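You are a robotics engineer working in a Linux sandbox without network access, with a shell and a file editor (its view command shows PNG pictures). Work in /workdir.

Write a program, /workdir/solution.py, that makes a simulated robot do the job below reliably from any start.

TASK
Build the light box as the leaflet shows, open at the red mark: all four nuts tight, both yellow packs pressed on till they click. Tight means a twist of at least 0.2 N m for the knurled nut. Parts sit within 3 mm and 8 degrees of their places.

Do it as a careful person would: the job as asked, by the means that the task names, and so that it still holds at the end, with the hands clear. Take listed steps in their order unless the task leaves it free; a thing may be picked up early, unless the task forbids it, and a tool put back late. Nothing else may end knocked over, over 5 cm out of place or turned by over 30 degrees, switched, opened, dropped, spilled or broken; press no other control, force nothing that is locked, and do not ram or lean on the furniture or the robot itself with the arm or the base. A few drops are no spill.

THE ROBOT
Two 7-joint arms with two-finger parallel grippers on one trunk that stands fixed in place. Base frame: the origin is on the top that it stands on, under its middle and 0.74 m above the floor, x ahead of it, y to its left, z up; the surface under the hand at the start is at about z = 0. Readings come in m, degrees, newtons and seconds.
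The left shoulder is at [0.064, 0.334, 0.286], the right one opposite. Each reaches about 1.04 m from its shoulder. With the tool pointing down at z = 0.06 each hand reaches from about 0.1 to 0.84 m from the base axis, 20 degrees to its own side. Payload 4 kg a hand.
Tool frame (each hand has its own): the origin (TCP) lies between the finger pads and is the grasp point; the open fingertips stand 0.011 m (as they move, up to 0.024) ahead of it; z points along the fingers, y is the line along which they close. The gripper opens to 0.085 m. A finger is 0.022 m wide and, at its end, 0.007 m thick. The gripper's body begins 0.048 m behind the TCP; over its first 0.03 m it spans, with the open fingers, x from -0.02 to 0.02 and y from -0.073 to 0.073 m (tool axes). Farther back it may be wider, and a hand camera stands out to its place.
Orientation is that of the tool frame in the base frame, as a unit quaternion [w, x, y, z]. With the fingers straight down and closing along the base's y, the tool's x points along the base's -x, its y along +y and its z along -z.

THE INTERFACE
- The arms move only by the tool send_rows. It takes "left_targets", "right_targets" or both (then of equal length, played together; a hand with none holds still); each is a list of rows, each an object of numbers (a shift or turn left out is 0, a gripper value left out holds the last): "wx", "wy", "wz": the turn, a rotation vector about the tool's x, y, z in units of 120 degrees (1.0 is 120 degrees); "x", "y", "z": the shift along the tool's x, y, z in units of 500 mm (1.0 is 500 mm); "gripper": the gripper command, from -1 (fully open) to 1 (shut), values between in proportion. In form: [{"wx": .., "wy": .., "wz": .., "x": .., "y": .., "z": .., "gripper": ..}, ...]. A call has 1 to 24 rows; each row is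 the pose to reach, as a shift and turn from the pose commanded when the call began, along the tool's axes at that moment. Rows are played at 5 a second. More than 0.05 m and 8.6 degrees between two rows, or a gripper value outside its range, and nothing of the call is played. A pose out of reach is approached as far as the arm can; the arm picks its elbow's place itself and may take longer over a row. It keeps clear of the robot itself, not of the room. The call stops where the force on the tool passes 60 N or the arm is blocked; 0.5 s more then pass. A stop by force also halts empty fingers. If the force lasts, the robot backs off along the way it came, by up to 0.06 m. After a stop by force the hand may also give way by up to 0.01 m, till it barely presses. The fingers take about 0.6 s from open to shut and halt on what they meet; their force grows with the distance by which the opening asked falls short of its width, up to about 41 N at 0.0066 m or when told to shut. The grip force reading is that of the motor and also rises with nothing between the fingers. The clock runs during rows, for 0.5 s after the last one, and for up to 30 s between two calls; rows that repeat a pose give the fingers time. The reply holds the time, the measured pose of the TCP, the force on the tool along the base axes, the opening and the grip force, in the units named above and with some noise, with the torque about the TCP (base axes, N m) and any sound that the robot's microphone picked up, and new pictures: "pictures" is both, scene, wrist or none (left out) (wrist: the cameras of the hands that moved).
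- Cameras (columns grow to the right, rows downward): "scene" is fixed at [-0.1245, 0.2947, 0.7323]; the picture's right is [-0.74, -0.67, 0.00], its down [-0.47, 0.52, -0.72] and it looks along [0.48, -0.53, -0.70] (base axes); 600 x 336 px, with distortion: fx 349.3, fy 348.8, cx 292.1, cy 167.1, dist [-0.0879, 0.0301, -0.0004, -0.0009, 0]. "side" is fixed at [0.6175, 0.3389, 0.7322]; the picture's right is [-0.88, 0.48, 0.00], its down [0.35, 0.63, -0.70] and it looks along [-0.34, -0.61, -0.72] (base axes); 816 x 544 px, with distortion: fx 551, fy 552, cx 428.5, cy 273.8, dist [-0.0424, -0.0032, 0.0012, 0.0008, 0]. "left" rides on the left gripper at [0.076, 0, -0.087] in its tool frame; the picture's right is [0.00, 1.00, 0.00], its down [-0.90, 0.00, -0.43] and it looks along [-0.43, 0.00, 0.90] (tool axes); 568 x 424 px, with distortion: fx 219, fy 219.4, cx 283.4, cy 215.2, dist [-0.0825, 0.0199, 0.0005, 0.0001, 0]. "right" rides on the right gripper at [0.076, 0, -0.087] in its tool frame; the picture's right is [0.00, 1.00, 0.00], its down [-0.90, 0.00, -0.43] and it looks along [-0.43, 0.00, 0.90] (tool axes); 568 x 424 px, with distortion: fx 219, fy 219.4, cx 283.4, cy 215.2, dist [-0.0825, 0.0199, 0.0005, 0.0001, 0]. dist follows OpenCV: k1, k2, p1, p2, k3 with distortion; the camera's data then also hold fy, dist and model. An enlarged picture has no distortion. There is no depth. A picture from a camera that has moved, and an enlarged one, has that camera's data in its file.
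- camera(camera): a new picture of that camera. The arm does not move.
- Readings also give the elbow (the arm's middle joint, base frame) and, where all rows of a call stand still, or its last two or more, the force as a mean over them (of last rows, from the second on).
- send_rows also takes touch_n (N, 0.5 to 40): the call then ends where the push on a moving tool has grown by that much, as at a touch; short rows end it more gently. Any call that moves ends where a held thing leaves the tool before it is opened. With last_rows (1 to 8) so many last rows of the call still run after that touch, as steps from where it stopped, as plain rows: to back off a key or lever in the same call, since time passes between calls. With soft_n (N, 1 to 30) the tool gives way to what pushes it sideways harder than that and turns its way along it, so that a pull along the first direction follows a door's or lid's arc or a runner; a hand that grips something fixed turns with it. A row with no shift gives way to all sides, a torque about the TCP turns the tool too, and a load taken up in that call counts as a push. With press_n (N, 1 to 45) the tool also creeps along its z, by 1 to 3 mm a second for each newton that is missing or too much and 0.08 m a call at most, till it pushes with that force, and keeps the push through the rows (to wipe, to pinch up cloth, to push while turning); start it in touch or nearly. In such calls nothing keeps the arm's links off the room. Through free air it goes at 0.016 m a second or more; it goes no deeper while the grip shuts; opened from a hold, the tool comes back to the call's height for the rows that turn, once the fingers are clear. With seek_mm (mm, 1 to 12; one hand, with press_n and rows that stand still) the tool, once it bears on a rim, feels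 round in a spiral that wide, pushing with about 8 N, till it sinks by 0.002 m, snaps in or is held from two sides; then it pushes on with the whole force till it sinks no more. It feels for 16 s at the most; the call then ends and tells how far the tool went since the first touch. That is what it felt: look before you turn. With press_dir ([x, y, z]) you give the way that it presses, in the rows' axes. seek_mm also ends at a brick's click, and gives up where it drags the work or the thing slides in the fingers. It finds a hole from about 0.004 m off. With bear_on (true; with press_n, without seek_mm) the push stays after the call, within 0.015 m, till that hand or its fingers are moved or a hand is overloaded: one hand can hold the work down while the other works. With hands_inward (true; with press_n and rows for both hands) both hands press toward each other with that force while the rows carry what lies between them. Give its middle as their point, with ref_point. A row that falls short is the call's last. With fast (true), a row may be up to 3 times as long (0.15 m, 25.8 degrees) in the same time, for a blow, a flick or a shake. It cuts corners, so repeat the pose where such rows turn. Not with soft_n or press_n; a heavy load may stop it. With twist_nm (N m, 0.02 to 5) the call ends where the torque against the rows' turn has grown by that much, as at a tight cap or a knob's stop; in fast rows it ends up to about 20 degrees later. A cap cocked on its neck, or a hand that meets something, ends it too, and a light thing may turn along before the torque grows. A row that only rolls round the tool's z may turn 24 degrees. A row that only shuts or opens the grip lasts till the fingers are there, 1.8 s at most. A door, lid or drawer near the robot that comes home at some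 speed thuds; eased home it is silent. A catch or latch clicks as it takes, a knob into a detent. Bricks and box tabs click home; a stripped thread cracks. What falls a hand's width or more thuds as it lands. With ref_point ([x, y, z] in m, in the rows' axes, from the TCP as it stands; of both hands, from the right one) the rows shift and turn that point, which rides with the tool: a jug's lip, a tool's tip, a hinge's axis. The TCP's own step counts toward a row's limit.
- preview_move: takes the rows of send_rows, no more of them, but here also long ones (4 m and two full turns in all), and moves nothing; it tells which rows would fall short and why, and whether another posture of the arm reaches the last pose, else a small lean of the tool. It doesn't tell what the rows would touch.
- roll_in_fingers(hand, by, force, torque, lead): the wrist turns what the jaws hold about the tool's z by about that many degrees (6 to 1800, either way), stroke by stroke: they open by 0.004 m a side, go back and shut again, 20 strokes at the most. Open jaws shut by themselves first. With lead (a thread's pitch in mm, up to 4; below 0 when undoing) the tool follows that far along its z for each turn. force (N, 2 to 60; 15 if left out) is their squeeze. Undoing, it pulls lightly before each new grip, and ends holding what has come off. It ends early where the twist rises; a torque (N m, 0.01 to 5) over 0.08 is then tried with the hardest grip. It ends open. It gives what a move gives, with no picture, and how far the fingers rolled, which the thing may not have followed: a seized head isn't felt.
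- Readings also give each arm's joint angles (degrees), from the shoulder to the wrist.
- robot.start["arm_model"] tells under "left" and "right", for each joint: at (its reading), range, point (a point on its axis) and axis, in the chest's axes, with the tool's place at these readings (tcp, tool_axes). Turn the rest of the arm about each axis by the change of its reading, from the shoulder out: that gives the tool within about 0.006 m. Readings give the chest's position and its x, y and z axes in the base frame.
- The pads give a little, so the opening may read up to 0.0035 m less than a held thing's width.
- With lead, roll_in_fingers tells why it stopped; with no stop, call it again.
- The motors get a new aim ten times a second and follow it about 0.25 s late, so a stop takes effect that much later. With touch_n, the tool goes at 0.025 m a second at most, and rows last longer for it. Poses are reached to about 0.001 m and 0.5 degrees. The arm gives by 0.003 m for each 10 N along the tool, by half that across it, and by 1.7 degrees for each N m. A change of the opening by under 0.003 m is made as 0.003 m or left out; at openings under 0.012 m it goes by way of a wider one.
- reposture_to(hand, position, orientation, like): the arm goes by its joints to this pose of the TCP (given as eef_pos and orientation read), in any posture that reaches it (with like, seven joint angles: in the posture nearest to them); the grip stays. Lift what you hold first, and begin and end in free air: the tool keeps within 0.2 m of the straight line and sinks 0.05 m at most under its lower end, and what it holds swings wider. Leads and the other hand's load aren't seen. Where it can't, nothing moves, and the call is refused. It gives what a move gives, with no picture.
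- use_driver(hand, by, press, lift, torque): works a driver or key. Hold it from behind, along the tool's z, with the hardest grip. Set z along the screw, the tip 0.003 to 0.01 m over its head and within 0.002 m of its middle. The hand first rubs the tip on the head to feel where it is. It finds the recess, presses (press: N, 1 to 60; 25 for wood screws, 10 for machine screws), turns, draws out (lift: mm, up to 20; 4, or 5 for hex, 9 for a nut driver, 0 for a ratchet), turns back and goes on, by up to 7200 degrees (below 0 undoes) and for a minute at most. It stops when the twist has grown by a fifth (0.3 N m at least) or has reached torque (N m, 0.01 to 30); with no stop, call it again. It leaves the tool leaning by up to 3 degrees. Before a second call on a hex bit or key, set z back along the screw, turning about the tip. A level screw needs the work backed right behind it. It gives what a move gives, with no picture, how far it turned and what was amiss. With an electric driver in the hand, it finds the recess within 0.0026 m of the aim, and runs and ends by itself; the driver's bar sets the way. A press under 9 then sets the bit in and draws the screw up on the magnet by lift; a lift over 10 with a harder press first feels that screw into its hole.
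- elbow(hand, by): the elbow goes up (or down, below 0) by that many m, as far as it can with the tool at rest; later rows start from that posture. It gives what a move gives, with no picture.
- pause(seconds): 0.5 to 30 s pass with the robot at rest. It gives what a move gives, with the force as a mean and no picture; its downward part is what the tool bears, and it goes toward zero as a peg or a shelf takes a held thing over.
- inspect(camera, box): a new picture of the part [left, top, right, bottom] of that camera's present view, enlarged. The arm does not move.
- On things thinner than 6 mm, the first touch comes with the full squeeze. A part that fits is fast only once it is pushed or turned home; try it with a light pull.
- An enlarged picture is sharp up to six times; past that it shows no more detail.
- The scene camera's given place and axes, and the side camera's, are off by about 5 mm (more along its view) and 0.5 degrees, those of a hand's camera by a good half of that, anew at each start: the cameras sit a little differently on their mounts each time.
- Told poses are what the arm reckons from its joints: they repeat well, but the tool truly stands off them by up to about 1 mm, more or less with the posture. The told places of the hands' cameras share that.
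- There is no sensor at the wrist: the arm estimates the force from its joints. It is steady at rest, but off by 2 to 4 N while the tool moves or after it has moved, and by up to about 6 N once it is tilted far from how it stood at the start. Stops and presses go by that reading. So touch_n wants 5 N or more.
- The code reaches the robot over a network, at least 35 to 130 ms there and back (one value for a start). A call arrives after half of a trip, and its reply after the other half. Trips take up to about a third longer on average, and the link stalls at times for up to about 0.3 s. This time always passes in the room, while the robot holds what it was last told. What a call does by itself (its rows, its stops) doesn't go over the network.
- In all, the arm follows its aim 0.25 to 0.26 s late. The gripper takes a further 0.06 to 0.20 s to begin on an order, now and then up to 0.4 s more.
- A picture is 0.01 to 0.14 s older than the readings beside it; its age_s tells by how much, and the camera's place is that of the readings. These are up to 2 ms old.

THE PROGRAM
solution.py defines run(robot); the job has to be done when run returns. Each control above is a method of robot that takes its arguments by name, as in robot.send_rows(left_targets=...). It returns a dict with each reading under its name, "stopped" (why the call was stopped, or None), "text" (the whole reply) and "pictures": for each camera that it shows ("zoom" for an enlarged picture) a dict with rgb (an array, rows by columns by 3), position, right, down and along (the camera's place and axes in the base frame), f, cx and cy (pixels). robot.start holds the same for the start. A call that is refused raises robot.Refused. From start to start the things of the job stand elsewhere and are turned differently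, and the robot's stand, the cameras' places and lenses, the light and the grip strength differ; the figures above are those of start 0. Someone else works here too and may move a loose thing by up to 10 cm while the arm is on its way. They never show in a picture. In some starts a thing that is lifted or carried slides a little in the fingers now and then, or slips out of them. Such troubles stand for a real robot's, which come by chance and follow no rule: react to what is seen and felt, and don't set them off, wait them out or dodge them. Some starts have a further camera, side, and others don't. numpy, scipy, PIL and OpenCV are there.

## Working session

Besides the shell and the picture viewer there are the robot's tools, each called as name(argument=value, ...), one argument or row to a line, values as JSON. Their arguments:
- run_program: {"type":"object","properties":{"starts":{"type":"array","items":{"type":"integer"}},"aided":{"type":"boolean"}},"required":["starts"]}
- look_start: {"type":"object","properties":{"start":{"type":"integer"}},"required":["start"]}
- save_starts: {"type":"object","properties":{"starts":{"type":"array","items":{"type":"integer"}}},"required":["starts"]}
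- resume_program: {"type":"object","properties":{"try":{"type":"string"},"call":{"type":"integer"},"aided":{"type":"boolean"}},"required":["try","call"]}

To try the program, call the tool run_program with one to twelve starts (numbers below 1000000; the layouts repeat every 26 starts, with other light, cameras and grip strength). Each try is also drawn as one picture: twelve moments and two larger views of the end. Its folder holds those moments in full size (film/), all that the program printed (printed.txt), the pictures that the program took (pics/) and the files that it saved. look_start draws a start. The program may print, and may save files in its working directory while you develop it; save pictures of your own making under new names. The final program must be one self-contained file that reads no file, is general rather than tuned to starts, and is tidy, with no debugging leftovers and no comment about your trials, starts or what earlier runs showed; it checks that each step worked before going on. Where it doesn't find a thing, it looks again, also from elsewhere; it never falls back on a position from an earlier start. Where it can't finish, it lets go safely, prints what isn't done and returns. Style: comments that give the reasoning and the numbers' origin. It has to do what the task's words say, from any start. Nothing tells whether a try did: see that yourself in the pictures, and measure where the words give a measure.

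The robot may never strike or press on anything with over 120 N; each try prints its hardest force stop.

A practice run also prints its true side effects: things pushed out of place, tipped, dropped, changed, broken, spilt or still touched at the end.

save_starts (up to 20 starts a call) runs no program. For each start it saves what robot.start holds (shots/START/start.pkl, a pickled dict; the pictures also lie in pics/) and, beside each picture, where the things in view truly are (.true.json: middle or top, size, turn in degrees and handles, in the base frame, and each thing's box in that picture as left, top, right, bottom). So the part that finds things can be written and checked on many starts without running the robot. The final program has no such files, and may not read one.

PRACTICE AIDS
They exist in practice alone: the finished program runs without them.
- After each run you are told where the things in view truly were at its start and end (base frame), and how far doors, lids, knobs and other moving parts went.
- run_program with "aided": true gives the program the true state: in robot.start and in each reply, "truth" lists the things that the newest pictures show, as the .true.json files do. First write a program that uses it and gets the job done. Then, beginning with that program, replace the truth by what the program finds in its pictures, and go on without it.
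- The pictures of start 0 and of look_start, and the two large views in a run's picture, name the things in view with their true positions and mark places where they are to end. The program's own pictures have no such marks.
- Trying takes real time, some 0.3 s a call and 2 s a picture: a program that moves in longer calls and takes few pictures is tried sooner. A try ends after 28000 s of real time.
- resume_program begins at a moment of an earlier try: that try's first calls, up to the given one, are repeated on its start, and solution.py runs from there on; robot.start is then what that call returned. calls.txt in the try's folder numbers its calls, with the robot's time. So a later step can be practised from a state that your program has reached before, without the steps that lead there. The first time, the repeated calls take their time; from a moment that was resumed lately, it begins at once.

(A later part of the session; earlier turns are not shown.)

```bash
cd /workdir && cat src/30_vision.py src/40_arm.py
```

```text
# ---------------------------------------------------------------- pictures

class View:
    """A picture with its camera.  mount is the measured error of the told camera place."""

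    def __init__(self, picture, mount=np.eye(4), hand=None, blockers=()):
        self.rgb = np.asarray(picture["rgb"], np.float32)
        self.size = np.array(self.rgb.shape[1::-1])
        self.focal = np.array([picture["f"], picture.get("fy", picture["f"])])
        self.centre = np.array([picture["cx"], picture["cy"]])
        self.dist = picture.get("dist", np.zeros(5))
        axes = np.array([picture[k] for k in ("right", "down", "along")]).T
        self.told = frame(picture["position"], Rotation.from_matrix(axes).as_matrix())
        self.mount, self.hand, self.blockers = mount, hand, list(blockers)
        self._slopes = {}

    @property
    def pose(self):
        return self.told @ self.mount

    def project(self, P):
        Q = apply(inv(self.pose), P)
        depth = np.maximum(Q[..., 2], 1e-6)
        # The lens formula folds back far outside the picture, so clip there.
        x, y = np.clip(Q[..., 0] / depth, -2.2, 2.2), np.clip(Q[..., 1] / depth, -2.2, 2.2)
        k1, k2, p1, p2 = self.dist[:4]
        r = x * x + y * y
        g = 1 + k1 * r + k2 * r * r
        return np.stack([x * g + 2 * p1 * x * y + p2 * (r + 2 * x * x),
                         y * g + p1 * (r + 2 * y * y) + 2 * p2 * x * y], -1) * self.focal + self.centre

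    def shows(self, P, others=(), border=4):
        uv = self.project(P)
        seen = ((uv > border) & (uv < self.size - 1 - border)).all(-1)
        eye = self.pose[:3, 3]
        for shape, T, grow in [(s, T, 1.5 * MM) for s, T in self.blockers] + list(others):
            back = inv(T)
            for solid in shape.solids:
                seen[seen] = ~solid.hides(apply(back, eye), apply(back, P[seen]), grow)
        return seen

    def slopes(self, level):
        """Gradients of brightness and of two colour ratios at 1/2**level of the size.
        Ratios don't change in a shadow, so they count more than brightness."""
        if level not in self._slopes:
            small = cv2.GaussianBlur(self.rgb, (0, 0), 0.8)
            for _ in range(level):
                small = cv2.pyrDown(small)
            r, g, b = np.moveaxis(np.log(small + 20), -1, 0)
            layers = np.dstack([g, 2.5 * (r - g), 2 * (g - b)])
            self._slopes[level] = np.stack([cv2.Sobel(layers, cv2.CV_32F, *d, scale=1 / 8)
                                            for d in ((1, 0), (0, 1))], -1)
        return self._slopes[level]


def sample(image, uv):
    flat_uv = np.float32(uv).reshape(len(uv), -1, 2)
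    got = cv2.remap(image, flat_uv[..., 0], flat_uv[..., 1], cv2.INTER_LINEAR, borderMode=cv2.BORDER_REPLICATE)
    return got.reshape(uv.shape[:-1] + image.shape[2:])


def outline_in(view, shape, T, axes, others):
    """The shape's visible edge points: pixels, edge normals, and how the pixels
    move with each of the given twists of the shape."""
    P, along, face1, face2 = np.moveaxis(shape.points, 1, 0)
    ray = unit(apply(inv(T), view.pose[:3, 3]) - P)
    a, b, bend = (face1 * ray).sum(1), (face2 * ray).sum(1), (face1 * face2).sum(1)
    # The facets of a round side show no edge except along its silhouette.
    keep = np.where((bend > 0.9) & (bend < 0.9999), a * b < 0, np.maximum(a, b) > 0.02)
    keep &= np.abs((along * ray).sum(1)) < 0.985
    P, along = P[keep], along[keep]
    keep = view.shows(apply(T, P), [(shape, T, -0.6 * MM)] + [(s, S, 1 * MM) for s, S in others])
    P, along = P[keep], along[keep]
    uv = view.project(apply(T, P))
    tangent = unit(view.project(apply(T, P + along * 1e-4)) - uv)
    moves = [(view.project(apply(T @ twist(a * 1e-4), P)) - uv) / 1e-4 for a in axes]
    return uv, tangent[:, ::-1] * [1, -1], np.stack(moves, -1)


def edge_strength(view, level, uv, normal):
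    """0 to 1: how clearly an edge with this normal runs through each pixel."""
    slopes = view.slopes(level)
    at = np.clip(np.rint(uv / 2 ** level).astype(int), 0, np.array(slopes.shape[1::-1]) - 1)
    g = slopes[at[..., 1], at[..., 0]]
    nx, ny = np.float32(normal[..., :1]), np.float32(normal[..., 1:])
    across = np.sqrt(((g[..., 0] * nx + g[..., 1] * ny) ** 2).sum(-1))
    along = np.sqrt(((g[..., 1] * nx - g[..., 0] * ny) ** 2).sum(-1))
    net = np.maximum(across - along, 0)
    return net / (net + 0.06)


def nearest_edges(view, uv, normal, reach):
    """For each point the sub-pixel distance to the best edge across it, and whether there is one."""
    steps = np.arange(-reach - 1.5, reach + 1.6, 0.5)
    tangent = normal[:, ::-1] * [1, -1]
    line = uv[:, None] + steps[:, None] * normal[:, None]
    profile = sum(sample(view.rgb, line + t * tangent[:, None]) for t in (-2, -1, 0, 1, 2)) / 5
    change = profile[:, 4:] + profile[:, 3:-1] - profile[:, 1:-3] - profile[:, :-4]
    slope = np.linalg.norm(change, axis=-1) / 3
    left, mid, right = slope[:, :-2], slope[:, 1:-1], slope[:, 2:]
    steps = steps[3:-3]
    merit = np.where((mid >= left) & (mid > right), np.sqrt(mid), 0) * np.exp(-0.7 * (steps / reach) ** 2)
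    i, k = np.arange(len(uv)), merit.argmax(1)
    a, b, c = left[i, k], mid[i, k], right[i, k]
    offset = steps[k] + 0.25 * (a - c) / np.minimum(a - 2 * b + c, -1e-6)
    # Grain gives slopes of about one grey level a pixel.
    return offset, (merit[i, k] > 0) & (b > 2.0 + 0.008 * profile.mean((1, 2)))


X, Y, Z, ROLL, PITCH, YAW = np.eye(6)
DEG = np.radians(1)


class Fit:
    def __init__(self, pose, quality, count):
        self.pose, self.quality, self.count = pose, quality, count


def search(views, shape, T, freedom, others):
    """Coarse-to-fine search of the pose over the ranges in freedom; the few best poses."""
    axes, ranges = np.array([a for a, _ in freedom]), np.array([r for _, r in freedom])
    seen = [(v,) + outline_in(v, shape, T, axes, others) for v in views]
    seen = [(v, uv[::k], n[::k], J[::k]) for v, uv, n, J in seen if len(uv) for k in [1 + len(uv) // 160]]
    if not seen:
        return []
    pixels = np.sqrt(np.mean(np.concatenate([(J ** 2).sum(1) for _, _, _, J in seen]), 0))
    level = 0
    while level < 4 and np.prod(2 * np.ceil(ranges * pixels / 2 ** level / 1.5) + 1) > 5000:
        level += 1
    step = 1.5 * 2 ** level / pixels
    grid = [np.linspace(-r, r, 2 * int(np.ceil(r / s)) + 1) * (r > 0.4 * s) for r, s in zip(ranges, step)]
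    tries = np.stack(np.meshgrid(*[np.unique(g) for g in grid]), -1).reshape(-1, len(axes))
    around = np.stack(np.meshgrid(*[(-1, 0, 1)] * len(axes)), -1).reshape(-1, len(axes))
    while True:
        score = sum(edge_strength(v, level, uv + np.einsum("nik,mk->mni", J, tries), n).sum(1)
                    for v, uv, n, J in seen)
        best = []
        for k in np.argsort(-score)[:300]:
            if len(best) < 6 and all(np.abs((tries[k] - b) / step).max() > 1.6 for b in best):
                best.append(tries[k])
        if level == 0:
            return [T @ twist(b @ axes) for b in best[:3]]
        level, step = level - 1, step / 2
        tries = np.concatenate([b + around * step for b in best])


def refine(views, shape, T, freedom, others):
    axes, ranges = np.array([a for a, _ in freedom]), np.array([r for _, r in freedom])
    quality = count = 0
    for reach in (4, 3, 2.5, 2, 2):
        rows = [(np.einsum("ni,nik->nk", n, J),) + nearest_edges(v, uv, n, reach)
                for v in views for uv, n, J in [outline_in(v, shape, T, axes, others)] if len(uv)]
        if not rows:
            return Fit(T, 0, 0)
        A, offset, found = (np.concatenate(c) for c in zip(*rows))
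        move = np.zeros(len(axes))
        for _ in range(4):
            w = found / (1 + ((offset - A @ move) / (0.3 * reach)) ** 2) ** 2
            # The weak prior keeps a freedom that the picture says nothing about where it was.
            move = np.linalg.solve((A.T * w) @ A + np.diag(9 / ranges ** 2), (A.T * w) @ offset)
        T = T @ twist(move @ axes)
        quality, count = np.mean(found & (np.abs(offset - A @ move) < 1.2)), len(offset)
    return Fit(T, quality, count)


def fit(views, shape, T, freedom, others=()):
    """Lay a shape's edges on those in the pictures.  freedom lists (twist, range) in
    the shape's own axes; quality is the share of its visible edge points that lie on an edge."""
    fits = [refine(views, shape, S, freedom, others) for S in search(views, shape, T, freedom, others)]
    return max(fits, key=lambda f: f.quality, default=Fit(T, 0, 0))


def on_table(reach, turn=0.0):
    return [(X, reach), (Y, reach)] + ([(YAW, turn * DEG)] if turn else [])


# ---------------------------------------------------------------- the arm

# From the arm model: the right shoulder, and the lengths of upper arm, forearm and wrist to TCP.
SHOULDER = np.array([0.06, -0.33, 0.286])
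UPPER_ARM, FOREARM, HAND_LENGTH = 0.4208, 0.3143, 0.3095
OPEN = 0.085


def azimuth(p):
    return np.degrees(np.arctan2(p[1] - SHOULDER[1], p[0] - SHOULDER[0]))


def posture(T, side=1):
    """Joint angles for a hand pose with the elbow up, in the upright plane through
    shoulder and wrist, where it can't swing into the wall.  side is -1 for the left arm."""
    wrist = T[:3, 3] - HAND_LENGTH * T[:3, 2] - SHOULDER * [1, side, 1]
    heading, d = np.degrees(np.arctan2(wrist[1], wrist[0])), np.linalg.norm(wrist)

    def angle(p, q, opposite):
        return np.degrees(np.arccos(np.clip((p * p + q * q - opposite ** 2) / (2 * p * q), -1, 1)))

    elbow = 180 - angle(UPPER_ARM, FOREARM, d)
    shoulder = np.degrees(np.arccos(wrist[2] / d)) - angle(UPPER_ARM, d, FOREARM)
    rest = inv(rot("z", heading) @ rot("y", shoulder + elbow)) @ T @ rot("z", 180)
    a, b, c = Rotation.from_matrix(rest[:3, :3]).as_euler("ZYZ", degrees=True)
    if abs(a) > 90:
        a, b, c = wrap(a + 180), -b, wrap(c + 180)
    return np.array([heading * side, shoulder, 0, elbow, -a * side, b, -c * side])


def links(q):
    """Elbow and hand frames of the right arm in such a posture."""
    elbow = frame(SHOULDER) @ rot("z", q[0]) @ rot("y", q[1]) @ frame(UP * UPPER_ARM)
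    wrist = elbow @ rot("y", q[3]) @ frame(UP * FOREARM) @ rot("z", -q[4]) @ rot("y", q[5])
    return elbow, wrist @ frame(UP * HAND_LENGTH) @ rot("z", 180 - q[6])


def tips_ahead(opening):
    """How far the fingertips stand ahead of the TCP: 11 mm when open, 24 mm when shut, on 57 mm links."""
    return 0.011 + 0.057 * (np.sqrt(1 - (0.64 - (OPEN - opening) / 0.114) ** 2) - 0.768)


def hand_balls(opening):
    """The hand as balls (x, y, z, radius in the tool frame), sized from pictures of it."""
    h, t = opening / 2 / MM, tips_ahead(opening) / MM
    half = [(x, h + 3.5, t - z, 4) for x in (-7, 0, 7) for z in (4, 12, 22, 32)]
    half += [(x, h + y, t - z, 9) for x in (-6, 6) for y, z in ((10, 42), (20, 54))]
    half += [(0, 50 + h / 4, -55, 14), (0, 50 + h / 4, -78, 14), (0, 30, -62, 21)]
    half += [(-42, 8, -112, 24), (55, 25, -175, 30)]
    axis = [(0, 0, -z, 42) for z in (92, 120, 150)] + [(0, 0, -z, 50) for z in (190, 230, 270, 310)]
    return np.array(half + [(x, -y, z, r) for x, y, z, r in half] + axis + [(52, 0, -112, 18), (82, 0, -98, 23)]) * MM


class Arm:
    """The right arm.  Rows count from the pose last commanded, which is kept as aim."""

    def __init__(self, robot):
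        self.robot, self.state = robot, dict(robot.start)
        self.aim = self.pose

    def call(self, control, **arguments):
        self.state.update(getattr(self.robot, control)(**arguments))
        return self.state["stopped"]

    @property
    def pose(self):
        w, x, y, z = self.state["right_orientation"]
        return frame(self.state["right_eef_pos"], Rotation.from_quat([x, y, z, w]).as_matrix())

    @property
    def force(self):
        return np.array(self.state["right_contact_force"])

    @property
    def opening(self):
        return self.state["right_grip_width"]

    def reposture(self, T, hand="right"):
        x, y, z, w = Rotation.from_matrix(T[:3, :3]).as_quat().tolist()
        stopped = self.call("reposture_to", hand=hand, position=T[:3, 3].tolist(), orientation=[w, x, y, z],
                            like=posture(T, 1 if hand == "right" else -1).tolist())
        if hand == "right":
            self.aim = self.pose if stopped else T
        return stopped

    def play(self, poses, **options):
        rows = [dict(zip(("x", "y", "z", "wx", "wy", "wz"),
                         (untwist(inv(self.aim) @ T) / np.repeat([0.5, 120 * DEG], 3)).tolist())) for T in poses]
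        stopped = self.call("send_rows", right_targets=rows, **options)
        self.aim = self.pose if stopped or "press_n" in options else poses[-1]
        return stopped

    def move(self, T, step=0.02, **options):
        """A straight line to T, step metres (or as many times 4 radians) a row."""
        start = self.aim
        way = untwist(inv(start) @ T)
        n = max(1, int(np.ceil(max(np.linalg.norm(way[:3]), np.linalg.norm(way[3:]) / 4) / step)))
        poses = [start @ twist(way * (i + 1) / n) for i in range(n)]
        for i in range(0, n, 24):
            stopped = self.play(poses[i:i + 24], **options)
            if stopped:
                return stopped
        return None

    def grip(self, opening):
        self.call("send_rows", right_targets=[{"gripper": float(np.clip(1 - 2 * opening / OPEN, -1, 1))}])
```

```bash
cd /workdir && cat src/60_plan.py src/70_job.py
```

```text
# ---------------------------------------------------------------- planning

CRUISE = 0.195  # hand and load cross the table above this: 35 mm over the finished box


class Thing:
    def __init__(self, kind, pose):
        self.kind, self.pose = kind, pose


def raised(T, load=()):
    """T moved up until fingertips and load (points in the tool frame) are at cruising height."""
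    lowest = apply(T, [(-0.011, 0, 0.024), (0.011, 0, 0.024), *load])[:, 2].min()
    return shifted(T, UP * max(CRUISE - lowest, 0))


def reachable(T):
    """Within the joints' ranges (elbow 2 to 145, wrist 117 and 175 degrees), with a margin."""
    q = posture(T)
    return 22 < q[3] < 141 and abs(q[5]) < 112 and abs(q[6]) < 166 and (abs(q[4]) < 60 or abs(q[5]) > 25)


class Room:
    """What the arm must not run into."""

    def __init__(self):
        # The robot's own parts: the right arm's column, the parked left arm, the camera mast.
        self.fixed = [Solid(circle(0.105, *SHOULDER[:2], n=12), 0, 0.34),
                      Solid(circle(0.15, SHOULDER[0], -SHOULDER[1], n=12), 0, 0.8),
                      Solid(circle(0.15, 0.03, 0, n=12), 0, 0.12),
                      Solid(circle(0.11, -0.02, 0, n=12), 0, 0.8)]
        self.base = None
        self.loose, self.built = [], []

    def bodies(self, but=None):
        """Shape and pose of each known part; built parts are kept in the base's frame."""
        found = [(t.kind.shape, t.pose) for t in self.loose if t is not but]
        found += [(t.kind.shape, self.base @ t.pose) for t in self.built if t is not but]
        return found + ([] if self.base is None else [(BASE, self.base)])

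    def clearance(self, poses, opening, load=(), but=None):
        """The least gap that hand, elbow and load leave at these hand poses."""
        balls = np.vstack([hand_balls(opening)] + [(*p, 0) for p in load])
        P = np.vstack([np.vstack([apply(T, balls[:, :3]), links(posture(T))[0][:3, 3]]) for T in poses])
        radius = np.tile(np.r_[balls[:, 3], 0.07], len(poses))
        gap = P[:, 2] + 0.02
        for solid in self.fixed:
            gap = np.minimum(gap, solid.distance(P))
        low = P[:, 2] - radius < CRUISE
        for shape, T in self.bodies(but):
            Q = apply(inv(T), P[low])
            for solid in shape.solids:
                gap[low] = np.minimum(gap[low], solid.distance(Q))
        return (gap - radius).min()

    def best_turn(self, kind, pose, grasp, but):
        """Of the poses that are the same to the part, the one where the hand can best
        come straight down to this grasp.  Returns a cost and that pose."""
        best = np.inf, None
        load = apply(inv(grasp), kind.corners)
        for turn in range(0, 360, kind.symmetry):
            S = pose @ rot("z", turn)
            low, high = S @ grasp, raised(S @ grasp, load)
            cost = abs(posture(low)[6]) / 100
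            if cost < best[0] and reachable(low) and reachable(high):
                way = [shifted(low, UP * z) for z in np.arange(0, high[2, 3] - low[2, 3] + 0.02, 0.02)]
                gap = self.clearance(way, kind.opening, but=but)
                cost += np.inf if gap < 2 * MM else 8 * max(1 - gap / (15 * MM), 0) ** 2
                if cost < best[0]:
                    best = cost, S
        return best

    def plan(self, thing, goal):
        """A grasp that suits both ends: (grasp, pose to take it at, pose to put it at), or None.
        The hand leans only as far as the arm's reach or an obstacle asks for."""
        best, kind = (np.inf, None), thing.kind
        grasps = [(abs(lean) / 8 + abs(offset - kind.offsets[0]) / 0.02, lean, offset)
                  for lean in range(-42, 43, 6) for offset in kind.offsets]
        for cost, lean, offset in sorted(grasps):
            if cost >= best[0]:
                break
            grasp = kind.grasp(lean, offset)
            taking, source = self.best_turn(kind, thing.pose, grasp, thing)
            if cost + taking < best[0]:
                putting, target = self.best_turn(kind, goal, grasp, thing)
                if cost + taking + putting < best[0]:
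                    best = cost + taking + putting, (grasp, source, target)
        return best[1]

    def way_is_clear(self, A, B, opening, load):
        a, b = posture(A), posture(B)
        poses = [links(a + (b - a) * t)[1] for t in np.linspace(0, 1, 19)]
        ends = self.clearance([A, B], opening, load)
        return self.clearance(poses, opening, load) >= min(12 * MM, ends - MM)


# ---------------------------------------------------------------- handling

def finger_shape(opening):
    """The fingers and their links, as far as they hide things from the hand camera."""
    shape, h, t = Shape(), opening / 2, tips_ahead(opening)
    for s in (-1, 1):
        shape.solid(rectangle(0.022, 0.006, 0, s * (h + 0.0048)), t - 0.04, t)
        shape.solid(rectangle(0.03, 0.03, 0, s * (h + 0.018)), -0.06, t - 0.03)
    return shape.solid(rectangle(0.04, 0.14), -0.09, -0.06)


def about(T, freedom):
    """Twists given in the frame T, as twists in the frame that T is given in."""
    return [(untwist(T @ twist(a * 1e-4) @ inv(T)) / 1e-4, r) for a, r in freedom]


class Worker:
    """Looks at things, takes them up and brings them to a place."""

    def __init__(self, robot):
        self.robot, self.arm, self.room = robot, Arm(robot), Room()
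        self.wide = View(robot.start["pictures"]["right"])
        self.camera = inv(self.arm.pose) @ self.wide.told
        self.mount = np.eye(4)
        self.held = self.grasp = None

    def look(self, points=None, margin=8):
        """A picture by the hand camera, enlarged (6 times at most) to show these points."""
        hand = self.arm.pose
        if points is None:
            picture = self.robot.camera(camera="right")["pictures"]["right"]
        else:
            self.wide.told, self.wide.mount = hand @ self.camera, self.mount
            size = self.wide.size
            uv = np.clip(self.wide.project(points), 0, size)
            low, high = uv.min(0) - margin, uv.max(0) + margin
            half = np.clip(((high - low) / size).max(), 1 / 6, 1) * size / 2
            middle = np.clip((low + high) / 2, half, size - half)
            box = np.rint(np.r_[middle - half, middle + half]).astype(int).tolist()
            picture = self.robot.inspect(camera="right", box=box)["pictures"]["zoom"]
        return View(picture, self.mount, hand, [(finger_shape(self.arm.opening), hand)])

    def load(self):
        return () if self.held is None else apply(inv(self.grasp), self.held.kind.corners)

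    def rise(self):
        high = raised(self.arm.aim, self.load())
        if high[2, 3] > self.arm.aim[2, 3] + MM and self.arm.move(high, 0.03):
            raise Trouble("the hand was stopped on its way up")

    def travel(self, T):
        """Up to cruising height and across, by the joints, to above T."""
        self.rise()
        arm, load = self.arm, self.load()
        goal = raised(T, load)

        def midway(like):
            # Over the middle of the work place there is room to turn the wrist.
            return links([20, 8, 0, 105, 0, 67, posture(like)[6]])[1]

        for stops in ([goal], [midway(goal), goal], [midway(arm.aim), goal], [midway(arm.aim), midway(goal), goal]):
            if all(self.room.way_is_clear(A, B, arm.opening, load) for A, B in zip([arm.aim] + stops, stops)):
                try:
                    if not any(arm.reposture(S) for S in stops):
                        return
                except self.robot.Refused:
                    pass
        raise Trouble("the arm found no free way")

    def calibrate(self):
        """The camera's error on its mount stays with the hand and the plate stays on the table,
        so views of the plate with the wrist turned four ways give both."""
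        guess, corners = self.room.base, np.c_[rectangle(0.21, 0.16), [PLATE] * 4]
        views, seen = [], []
        for turn in (-135, -45, 45, 135):
            self.travel(hand_pose(guess[:3, 3], azimuth(guess[:3, 3]) + turn))
            view = self.look(apply(guess, corners), 14)
            rough = on_table(12 * MM, 3) + [(Z, 6 * MM)]
            found = refine([view], BASE, fit([view], BASE, guess, rough).pose, rough + [(ROLL, DEG), (PITCH, DEG)], ())
            if found.quality > 0.6:
                views.append(view)
                seen.append(view.project(apply(found.pose, corners)))
        if len(views) < 3:
            raise Trouble("the base can't be made out")

        def base(p):
            return guess @ twist(np.r_[p[6:8], 0, p[8:]])

        def misses(p):
            for view in views:
                view.mount = twist(p[:6])
            pixels = [view.project(apply(base(p), corners)) - uv for view, uv in zip(views, seen)]
            # Corners are good to 0.2 px; the mount is off by about 3 mm and a quarter degree.
            return np.r_[np.ravel(pixels) / 0.2, p[:3] / (3 * MM), p[3:6] / (0.25 * DEG)]

        p = least_squares(misses, np.zeros(11), x_scale=1e-3).x
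        self.mount, self.room.base = twist(p[:6]), flat(*base(p)[:2, 3], 0, yaw_of(base(p)))

    def measure(self, thing, reach, turn):
        """Look closely at a loose thing and renew its pose."""
        kind = thing.kind
        top = kind.corners[1::2] if kind.height > 0.05 else kind.corners
        view = self.look(np.vstack([apply(shifted(thing.pose, d), top) for d in
                                    np.c_[rectangle(2 * reach, 2 * reach), np.zeros(4)]]), 4)
        freedom = on_table(reach, 0 if kind.round else turn)
        others = self.room.bodies(thing)
        if kind in PANELS:
            others.append((SLOT, thing.pose))
            freedom += about(frame(UP * kind.height), [(ROLL, turn * DEG)])
        found = fit([view], kind.shape, thing.pose, freedom, others)
        note("measure", view, kind, thing.pose, found)
        if found.quality < 0.5:
            raise Trouble(f"the {kind.name} isn't where it was")
        thing.pose = found.pose

    def take(self, thing, grasp):
        arm, kind = self.arm, thing.kind

        def hand():
            # A panel leans in its slot; the jaws stand it upright over its foot.
            return flat(*thing.pose[:3, 3], yaw_of(thing.pose)) @ grasp

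        self.rise()
        arm.grip(kind.opening)
        self.travel(frame(thing.pose[:3, 1] * 0.03 * (kind in PANELS)) @ hand())
        self.measure(thing, 8 * MM, 5)
        above = shifted(hand(), UP * (kind.bite + 0.03))
        if arm.move(above, 0.02):
            raise Trouble(f"the hand met something above the {kind.name}")
        self.measure(thing, 3 * MM, 1)
        arm.move(shifted(hand(), UP * (kind.bite + 0.005)), 0.01)
        if arm.move(hand(), 0.004, touch_n=8):
            raise Trouble(f"the fingers met something at the {kind.name}")
        arm.grip(0)
        if not -4.5 * MM < arm.opening - kind.width < 2 * MM:
            arm.grip(kind.opening)
            raise Trouble(f"the jaws didn't close on the {kind.name}")
        self.room.loose.remove(thing)
        self.held, self.grasp = thing, inv(flat(*thing.pose[:3, 3], yaw_of(thing.pose))) @ arm.pose
        self.grasp = level_in_jaws(self.grasp, kind)
        arm.move(shifted(arm.aim, UP * 0.03), 0.008)

    def gauge(self):
        """Measure how the held part sits in the jaws."""
        kind, hand = self.held.kind, self.arm.pose
        guess = hand @ inv(self.grasp)
        view = self.look(apply(guess, kind.corners))
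        level = [(X, 2 * MM), (Y, MM)]
        slid = level + [(Z, 4 * MM)] + about(self.grasp @ frame(UP * 0.012), [(PITCH, 2 * DEG)])
        askew = [(ROLL, DEG)] + ([] if kind.round else [(YAW, DEG)])
        plain = refine([view], kind.shape, fit([view], kind.shape, guess, level).pose, level + askew, ())
        free = refine([view], kind.shape, fit([view], kind.shape, guess, slid).pose, slid + askew, ())
        note("gauge", view, kind, guess, plain)
        note("gauge free", view, kind, guess, free)
        found = free if free.quality > plain.quality + 0.04 else plain
        self.grasp = inv(found.pose) @ hand

    def release(self):
        kind = self.held.kind
        self.arm.grip(kind.opening)
        self.held = None


def level_in_jaws(grasp, kind):
    """The grasp once the pads have centred the part and laid its faces flat on themselves."""
    lean = np.degrees(np.arctan2(-grasp[0, 2], -grasp[2, 2]))
    return hand_pose([grasp[0, 3], 0, grasp[2, 3]], 0, lean)
```

```bash
cd /workdir && cat dev/log.py dev/steps.py dev/x4.py dev/x7.py dev/x8.py dev/util.py build.sh resume.sh; cat runs/016_start9/printed.txt; tail -40 runs/016_start9/calls.txt
```

```text
# ---- development harness
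import pickle,time,os,base64,zlib
LOG=[]; NCALL=[0]
def say(*a): open('log.txt','a').write(' '.join(str(np.round(x,4)) if isinstance(x,(float,np.ndarray)) else str(x) for x in a)+'\n')
def mm(v): return '('+' '.join('%.2f'%x for x in np.r_[v[:3]*1e3,np.degrees(v[3:])])+')'
def note(tag,view,kind,guess,found):
    shape=getattr(kind,'shape',kind); name=getattr(kind,'name','')
    n=len(LOG); LOG.append(1)
    say('  FIT',n,tag,name,'q %.2f n %d'%(found.quality,found.count),mm(untwist(inv(guess)@found.pose)))
    im=np.ascontiguousarray(np.clip(view.rgb[...,::-1],0,255).astype(np.uint8))
    uv,_,_=outline_in(view,shape,found.pose,np.eye(6)[:1],[])
    for u,v in uv: cv2.circle(im,(int(u*8),int(v*8)),7,(255,0,255),-1,cv2.LINE_AA,3)
    os.makedirs('fits',exist_ok=True); cv2.putText(im,f'{n} {tag} {name} {found.quality:.2f}',(4,18),0,.6,(0,255,255),2); cv2.imwrite(f'fits/{n:03d}.jpg',im)
    v=View.__new__(View); v.__dict__.update(view.__dict__); v.rgb=getattr(view,'number',None); v._slopes={}
    pickle.dump((tag,name,v.__dict__|{'blockers':[(s.solids and [(o.normals,o.offsets) for o in s.solids],T) for s,T in v.blockers]},guess,found.pose),open(f'fits/{n:03d}.pkl','wb'))
class Spy:
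    def __init__(s,robot): s.r=robot; s.start=robot.start; s.Refused=robot.Refused
    def __getattr__(s,c):
        def call(**k):
            NCALL[0]+=1
            try: t=getattr(s.r,c)(**k)
            except s.Refused as e: say(NCALL[0],c,'REFUSED',e); raise
            if c in('camera','inspect','preview_move'):
                for p in t['pictures'].values(): p['number']=NCALL[0]
                return t
            rows=k.get('right_targets',[])
            o={a:(round(b,4) if isinstance(b,float) else b) for a,b in k.items() if a not in('right_targets','like','position','orientation','hand')}
            extra=t['text'] if c=='roll_in_fingers' or 'seek_mm' in k else ''
            extra=' '.join(l for l in extra.split('\n') if not l.startswith(('left','right','chest','clock')))
            snd=[f'{a}={b}' for a,b in t.items() if 'sound' in a or 'hear' in a]
            say(NCALL[0],c[:4],len(rows),o or '','t',t['clock'],'p',' '.join('%.1f'%(x*1e3) for x in t['right_eef_pos']),'F',t['right_contact_force'],'T',t['right_wrist_torque'],'w %.1f'%(t['right_grip_width']*1e3),t['right_grip_force'],(t['stopped'] or '')[:110],*snd,extra)
            return t
        return call
_vi=View.__init__
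def _init(s,picture,*a,**k): _vi(s,picture,*a,**k); s.number=picture.get('number')
View.__init__=_init
KINDS={k.name:k for k in (PUCK,POST,BACKDROP,DIFFUSER,RAIL,BAR,NUT,PACK)}
def save(w,name):
    th=lambda t:None if t is None else (t.kind.name,t.pose)
    st=dict(call=NCALL[0],mount=w.mount,camera=w.camera,base=w.room.base,loose=[th(t) for t in w.room.loose],built=[th(t) for t in w.room.built],held=th(w.held),grasp=w.grasp,aim=w.arm.aim,
            wide={k:v for k,v in w.wide.__dict__.items() if k!='rgb'},fixed=[s.__dict__ for s in w.room.fixed],extra={k:v for k,v in w.room.__dict__.items() if k not in('base','loose','built','fixed')})
    os.makedirs('ck',exist_ok=True); pickle.dump(st,open(f'ck/{NCALL[0]}.pkl','wb')); say('CHECKPOINT',NCALL[0],name)
def make(cls,robot):
    if 'RESUME' not in globals(): return cls(Spy(robot))
    st=pickle.loads(zlib.decompress(base64.b64decode(RESUME))); NCALL[0]=st['call']
    spy=Spy(robot); r=robot.pause(seconds=.5); r2=robot.camera(camera='right'); NCALL[0]+=2
    spy.start={**robot.start,**r,'pictures':r2['pictures']}
    w=cls(spy); th=lambda t:None if t is None else Thing(KINDS[t[0]],t[1])
    w.mount,w.camera,w.room.base,w.grasp,w.arm.aim=st['mount'],st['camera'],st['base'],st['grasp'],st['aim']
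    w.room.loose=[th(t) for t in st['loose']]; w.room.built=[th(t) for t in st['built']]; w.held=th(st['held'])
    w.room.fixed=[]
    for d in st['fixed']: s=Solid.__new__(Solid); s.__dict__.update(d); w.room.fixed.append(s)
    w.room.__dict__.update(st['extra'])
    return w
def from_truth(w):
    names={'sample puck':PUCK,'grooved post':POST,'backdrop panel':BACKDROP,'diffuser panel':DIFFUSER,'top rail':RAIL,'light bar':BAR,'knurled nut':NUT}
    for t in w.robot.start['truth']:
        T=flat(*t['centre'][:2],t['centre'][2]-t['size'][2]/2,t['yaw'])
        if t['name']=='light box base': w.room.base=T
        elif t['name'] in names: w.room.loose.append(Thing(names[t['name']],T))
    y=w.room.base[1,3]-0.42
    w.room.fixed.append(Solid(rectangle(3,1,0,y-.5),0,2))
def step(w,kind,goal,k=0):
    th=[t for t in w.room.loose if t.kind is kind][k]
    t0=time.time(); grasp,th.pose,target=w.room.plan(th,w.room.base@goal); say('PLAN',kind.name,round(time.time()-t0,1),'lean',np.degrees(np.arctan2(-grasp[0,2],-grasp[2,2])))
    for k in range(3):
        w.take(th,grasp); w.arm.move(shifted(w.arm.aim,UP*.002)); say('lifted',w.arm.opening)
        if w.arm.opening>kind.width*.5: break
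        w.held=None; w.room.loose.append(th)
    return th,inv(w.room.base)@target
def hover(w,goal,gap,side=0):
    H=shifted(w.room.base@goal@frame([0,side,0])@w.grasp,UP*gap); w.travel(H)
    if w.arm.aim[2,3]>H[2,3]+MM: w.arm.move(H,.015)
def target(w,shape,pts,freedom,T=None,others=()):
    T=w.room.base if T is None else T
    v=w.look(apply(T,pts),10); others=[(w.held.kind.shape,w.arm.pose@inv(w.grasp))]+list(others)
    f=fit([v],shape,T,freedom,others); note('target',v,shape,T,f); return f.pose
def run(robot):
    w=make(Worker,robot); a=w.arm
    a.reposture(hand_pose([0.3,0.55,0.36],40),'left'); from_truth(w)
    w.calibrate(); say('mount',mm(untwist(w.mount)),'base',w.room.base[:2,3],yaw_of(w.room.base)); save(w,'cal')
    th,goal=step(w,PUCK,frame(UP*RECESS_FLOOR))
    hover(w,goal,.075); w.gauge(); B=target(w,RECESS,np.c_[rectangle(.052,.052),[PLATE]*4],on_table(.003))
    H=B@goal@w.grasp; a.move(shifted(H,UP*.009),.01)
    a.move(shifted(a.aim,-UP*.011),.001,touch_n=6); say('short by',(a.pose[2,3]-H[2,3])*1e3); w.release(); w.room.built.append(Thing(PUCK,goal)); w.rise()
    for x,y in RODS:
        save(w,'post')
        th,goal=step(w,POST,frame([x,y,PLATE]))
        hover(w,goal,ROD_TOP-PLATE+.04); w.gauge()
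        B=target(w,rods_shape([(x,y)]),[(x,y,ROD_TOP),(x,y,POST_TOP)],on_table(.003))
        H=B@goal@w.grasp; top=shifted(H,UP*(ROD_TOP-PLATE+.003)); a.move(top,.01)
        A=a.aim; a.move(shifted(A,-UP*.045),.002,touch_n=7) or a.move(shifted(A,-UP*.147),.005,touch_n=10)
        say('short by',(a.pose[2,3]-H[2,3])*1e3); w.release(); w.room.built.append(Thing(POST,goal)); w.rise()
    save(w,'posts done')

    th,goal=step(w,DIFFUSER,flat(.09,0,PLATE,90)); say(goal); save(w,'diffuser held')
    panel_test(w,goal)
def done(w,H,kind,goal):
    say('short by',(w.arm.pose[2,3]-H[2,3])*1e3); w.release(); w.room.built.append(Thing(kind,goal)); w.rise(); save(w,kind.name+' done')
def run(robot):
    w=make(Worker,robot); a=w.arm
    for kind,g in ((DIFFUSER,flat(.09,0,PLATE,90)),(DIFFUSER,flat(-.09,0,PLATE,90))):
        th,goal=step(w,kind,g)
        hover(w,goal,POST_TOP-PLATE+.04); w.gauge(); T=w.room.base@goal@frame([kind.length/2+.008,0,0])
        S=target(w,POST.shape,POST.corners[1::2],on_table(.002,3),T,[(BASE,w.room.base)]); H=shifted(w.room.base@goal,S[:3,3]-T[:3,3]+UP*.11)@w.grasp
        a.move(shifted(H,UP*.04),.01); a.move(shifted(H,UP*.004),.01)
        if a.move(shifted(H,-UP*.006),.001,touch_n=5): return
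        a.move(shifted(H,-UP*.112),.005,touch_n=10); done(w,shifted(H,-UP*.11),kind,goal)
    for kind,g in ((RAIL,flat(.09,0,POST_TOP,90)),(RAIL,flat(-.09,0,POST_TOP,90)),(BAR,flat(0,.065,RAIL_TOP,0)),(BAR,flat(0,-.065,RAIL_TOP,0))):
        th,goal=step(w,kind,g)
        hover(w,goal,ROD_TOP-goal[2,3]+.04,.045); w.gauge(); x,y,_=apply(goal,[(kind.length/2-.012),0,0])
        B=target(w,rods_shape([(x,y)]),[(x,y,ROD_TOP),(x,y,POST_TOP)],on_table(.002),others=[b for b in w.room.bodies() if b[0] is not BASE])
        H=B@goal@w.grasp; top=shifted(H,UP*(ROD_TOP-goal[2,3]))
        a.move(shifted(top,UP*.02),.01); a.move(shifted(top,UP*.004),.01)
        if a.move(shifted(top,-UP*.005),.001,touch_n=5): return
        a.move(shifted(H,-UP*.002),.003,touch_n=8); done(w,H,kind,goal)
    x,y=RODS[0]
    th,goal=step(w,NUT,frame([x,y,BAR_TOP]),2)
    hover(w,goal,ROD_TOP-BAR_TOP+.04); w.gauge()
    B=target(w,rods_shape([(x,y)]),[(x,y,ROD_TOP),(x,y,BAR_TOP)],on_table(.002),others=[b for b in w.room.bodies() if b[0] is not BASE])
    H=B@goal@w.grasp; say('seated z',H[2,3]); top=shifted(H,UP*(ROD_TOP-BAR_TOP)); a.move(shifted(top,UP*.004),.01); save(w,'nut above')
    a.move(shifted(top,-UP*.008),.001,touch_n=5); say('above seat',(a.pose[2,3]-H[2,3])*1e3); w.look(apply(a.pose@inv(w.grasp),NUT.corners)); save(w,'nut touch')
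    for k in range(6):
        a.call('roll_in_fingers',hand='right',by=720,lead=1.0,torque=.3); say('above seat',(a.pose[2,3]-H[2,3])*1e3); w.look(apply(w.room.base@goal,NUT.corners),20)
        if k==0: say(a.state['text'])
def run(robot):
    w=make(Worker,robot); a=w.arm; a.aim=a.pose; w.held=None
    def nutyaw():
        r=robot.camera(camera='right'); return [t['yaw'] for t in r['truth'] if t['name']=='knurled nut' and t['centre'][2]>.1]
    P=apply(w.room.base,[*RODS[0],BAR_TOP]); w.rise()
    H=flat(*P,azimuth(P))@NUT.grasp(0,0); w.travel(H); a.move(shifted(H,UP*.02),.01); a.move(H,.004,touch_n=6)
    a.call('pause',seconds=1); say('FREE',nutyaw())
    a.grip(0)
    for d in (0,1,2,3,4,6,8,10,13,16,20,25,30,20,10):
        a.play([H@rot('z',d)]); a.call('pause',seconds=.5); say('TURN',d,'hand',round(yaw_of(H)-yaw_of(a.pose),1),nutyaw(),a.state['right_wrist_torque'],[l for l in a.state['text'].split('\n') if not l.startswith(('left','right','chest','clock'))])
    a.grip(.04); a.call('pause',seconds=.5); say('FREE',a.state['right_wrist_torque'])
    for d in (24,48,72,96,120,144,0): a.move(H@rot('z',d),.1); say('ROLL',d,a.state['right_joint angles'],a.state['right_elbow'],a.state['right_wrist_torque'])
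    a.grip(0)
    for d in (2,4,6,8):
        a.play([shifted(H,[0,d*MM,0])]); say('PUSH',d,a.force,a.pose[:3,3])
    a.play([H]); a.grip(.04); w.rise()
import pickle,sys,glob,time,json
import numpy as np,cv2
np.set_printoptions(precision=2,suppress=True,linewidth=200)
def src(*pre):
    return ''.join(open(f).read() for f in sorted(glob.glob('/workdir/src/*.py')) if not pre or any(f.split('/')[-1].startswith(p) for p in pre))
def draw(view,items,scale=1,crop=False):
    im=np.clip(view.rgb[...,::-1],0,255).astype(np.uint8); im=cv2.resize(im,None,fx=scale,fy=scale,interpolation=cv2.INTER_CUBIC)
    for shape,T,col in items:
        uv,n,J=outline_in(view,shape,T,np.eye(6)[:1],[])
        for u,v in (uv+0.5)*scale-0.5: cv2.circle(im,(int(round(u*8)),int(round(v*8))),6,col,-1,cv2.LINE_AA,3)
    return im
def tile(ims,cols,out='/workdir/view/s1.png',w=None,labels=None):
    if w: ims=[cv2.resize(i,(w,int(i.shape[0]*w/i.shape[1])),interpolation=cv2.INTER_AREA) for i in ims]
    w=max(i.shape[1] for i in ims);h=max(i.shape[0] for i in ims)
    S=np.zeros(((len(ims)+cols-1)//cols*h,cols*w,3),np.uint8)
    for k,i in enumerate(ims):
        S[k//cols*h:k//cols*h+i.shape[0],k%cols*w:k%cols*w+i.shape[1]]=i
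        if labels: cv2.putText(S,str(labels[k]),(k%cols*w+3,k//cols*h+14),0,0.45,(0,255,255),1,cv2.LINE_AA)
    cv2.imwrite(out,S)
def loadpic(f):
    c=json.load(open(f.replace('.png','.json'))); c['rgb']=cv2.imread(f)[...,::-1]
    return {k:(np.array(v) if isinstance(v,list) else v) for k,v in c.items()}
def ortho(view,T,x0,x1,y0,y1,z,res=0.1e-3,grid=1e-3,gain=1.0):
    xs=np.arange(x0,x1,res);ys=np.arange(y1,y0,-res)
    P=np.stack(list(np.meshgrid(xs,ys))+[np.full((len(ys),len(xs)),z)],-1)
    im=np.clip(sample(view.rgb,view.project(apply(T,P)))[...,::-1]*gain,0,255).astype(np.uint8).copy()
    for x in np.arange(np.ceil(x0/grid),x1/grid):
        u=int(round((x*grid-x0)/res)); big=int(x)%5==0
        cv2.line(im,(u,0),(u,12 if big else 5),(0,255,255),1)
        if big: cv2.putText(im,'%g'%(x*grid*1e3),(u+2,22),0,.35,(0,255,255),1)
    for y in np.arange(np.ceil(y0/grid),y1/grid):
        v=int(round((y1-y*grid)/res)); big=int(y)%5==0
        cv2.line(im,(0,v),(12 if big else 5,v),(0,255,255),1)
        if big: cv2.putText(im,'%g'%(y*grid*1e3),(14,v+4),0,.35,(0,255,255),1)
    return im
def fitdims(views,make,p0,names=None,reach=(6,4,3,2,2)):
    """make(p)->list of (shape,T)"""
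    p=np.array(p0,float)
    for r in reach:
        A=[];b=[]
        items=make(p); alts=[make(p+np.eye(len(p))[k]*1e-2) for k in range(len(p))]
        for v in views:
            for i,(sh,T) in enumerate(items):
                P,al,f1,f2=np.moveaxis(sh.points,1,0); ray=unit(apply(inv(T),v.pose[:3,3])-P)
                keep=(np.maximum((f1*ray).sum(1),(f2*ray).sum(1))>0.02)&(np.abs((al*ray).sum(1))<0.985)
                keep&=v.shows(apply(T,P),[(s,S,-0.6e-3) for s,S in items])
                if not keep.any(): continue
                uv=v.project(apply(T,P[keep])); t=unit(v.project(apply(T,P[keep]+al[keep]*1e-4))-uv); n=t[:,::-1]*[1,-1]
                J=np.stack([((v.project(apply(a[i][1],a[i][0].points[keep,0]))-uv)*n).sum(1)/1e-2 for a in alts],1)
                o,f=nearest_edges(v,uv,n,r); A.append(J[f]);b.append(o[f])
        A=np.concatenate(A);b=np.concatenate(b);m=np.zeros(len(p))
        for _ in range(5):
            w=1/(1+((b-A@m)/(0.3*r))**2)**2; m=np.linalg.solve((A.T*w)@A+np.eye(len(p))*0.05,(A.T*w)@b)
        p+=m
    print(dict(zip(names.split(),np.round(p,2).tolist())),'n',len(b),'med',round(float(np.median(np.abs(b-A@m))),2))
    return p
#!/bin/bash
# build.sh [dev files...] : src/*.py + the given files -> solution.py
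cat /workdir/src/*.py "$@" > /workdir/solution.py && python -m py_compile /workdir/solution.py
#!/bin/bash
# resume.sh RUNDIR CALL devfiles...
python - "$1" "$2" > /tmp/resume.py <<'P'
import sys,base64,zlib
print("\nRESUME=%r"%base64.b64encode(zlib.compress(open(f'/workdir/runs/{sys.argv[1]}/ck/{sys.argv[2]}.pkl','rb').read())).decode())
P
shift; shift
/workdir/build.sh /tmp/resume.py "$@"
303 646.4 s pause
304 646.5 s camera
305 647.3 s send_rows
306 648.4 s pause
307 648.5 s camera
308 649.3 s send_rows
309 650.4 s pause
310 650.5 s camera
311 651.3 s send_rows
312 652.4 s pause
313 652.5 s camera
314 653.3 s send_rows
315 654.4 s pause
316 654.5 s camera
317 655.3 s send_rows
318 656.4 s pause
319 656.5 s camera
320 657.3 s send_rows
321 658.4 s pause
322 658.5 s camera
323 659.3 s send_rows
324 660.4 s pause
325 660.5 s camera
326 661.5 s send_rows
327 662.6 s pause
328 663.4 s send_rows
329 664.4 s send_rows
330 665.4 s send_rows
331 666.3 s send_rows
332 667.3 s send_rows
333 668.3 s send_rows
334 671.0 s send_rows
335 672.1 s send_rows
336 672.9 s send_rows
337 673.7 s send_rows
338 674.5 s send_rows
339 675.3 s send_rows
340 676.1 s send_rows
341 677.7 s send_rows
342 678.7 s send_rows
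```

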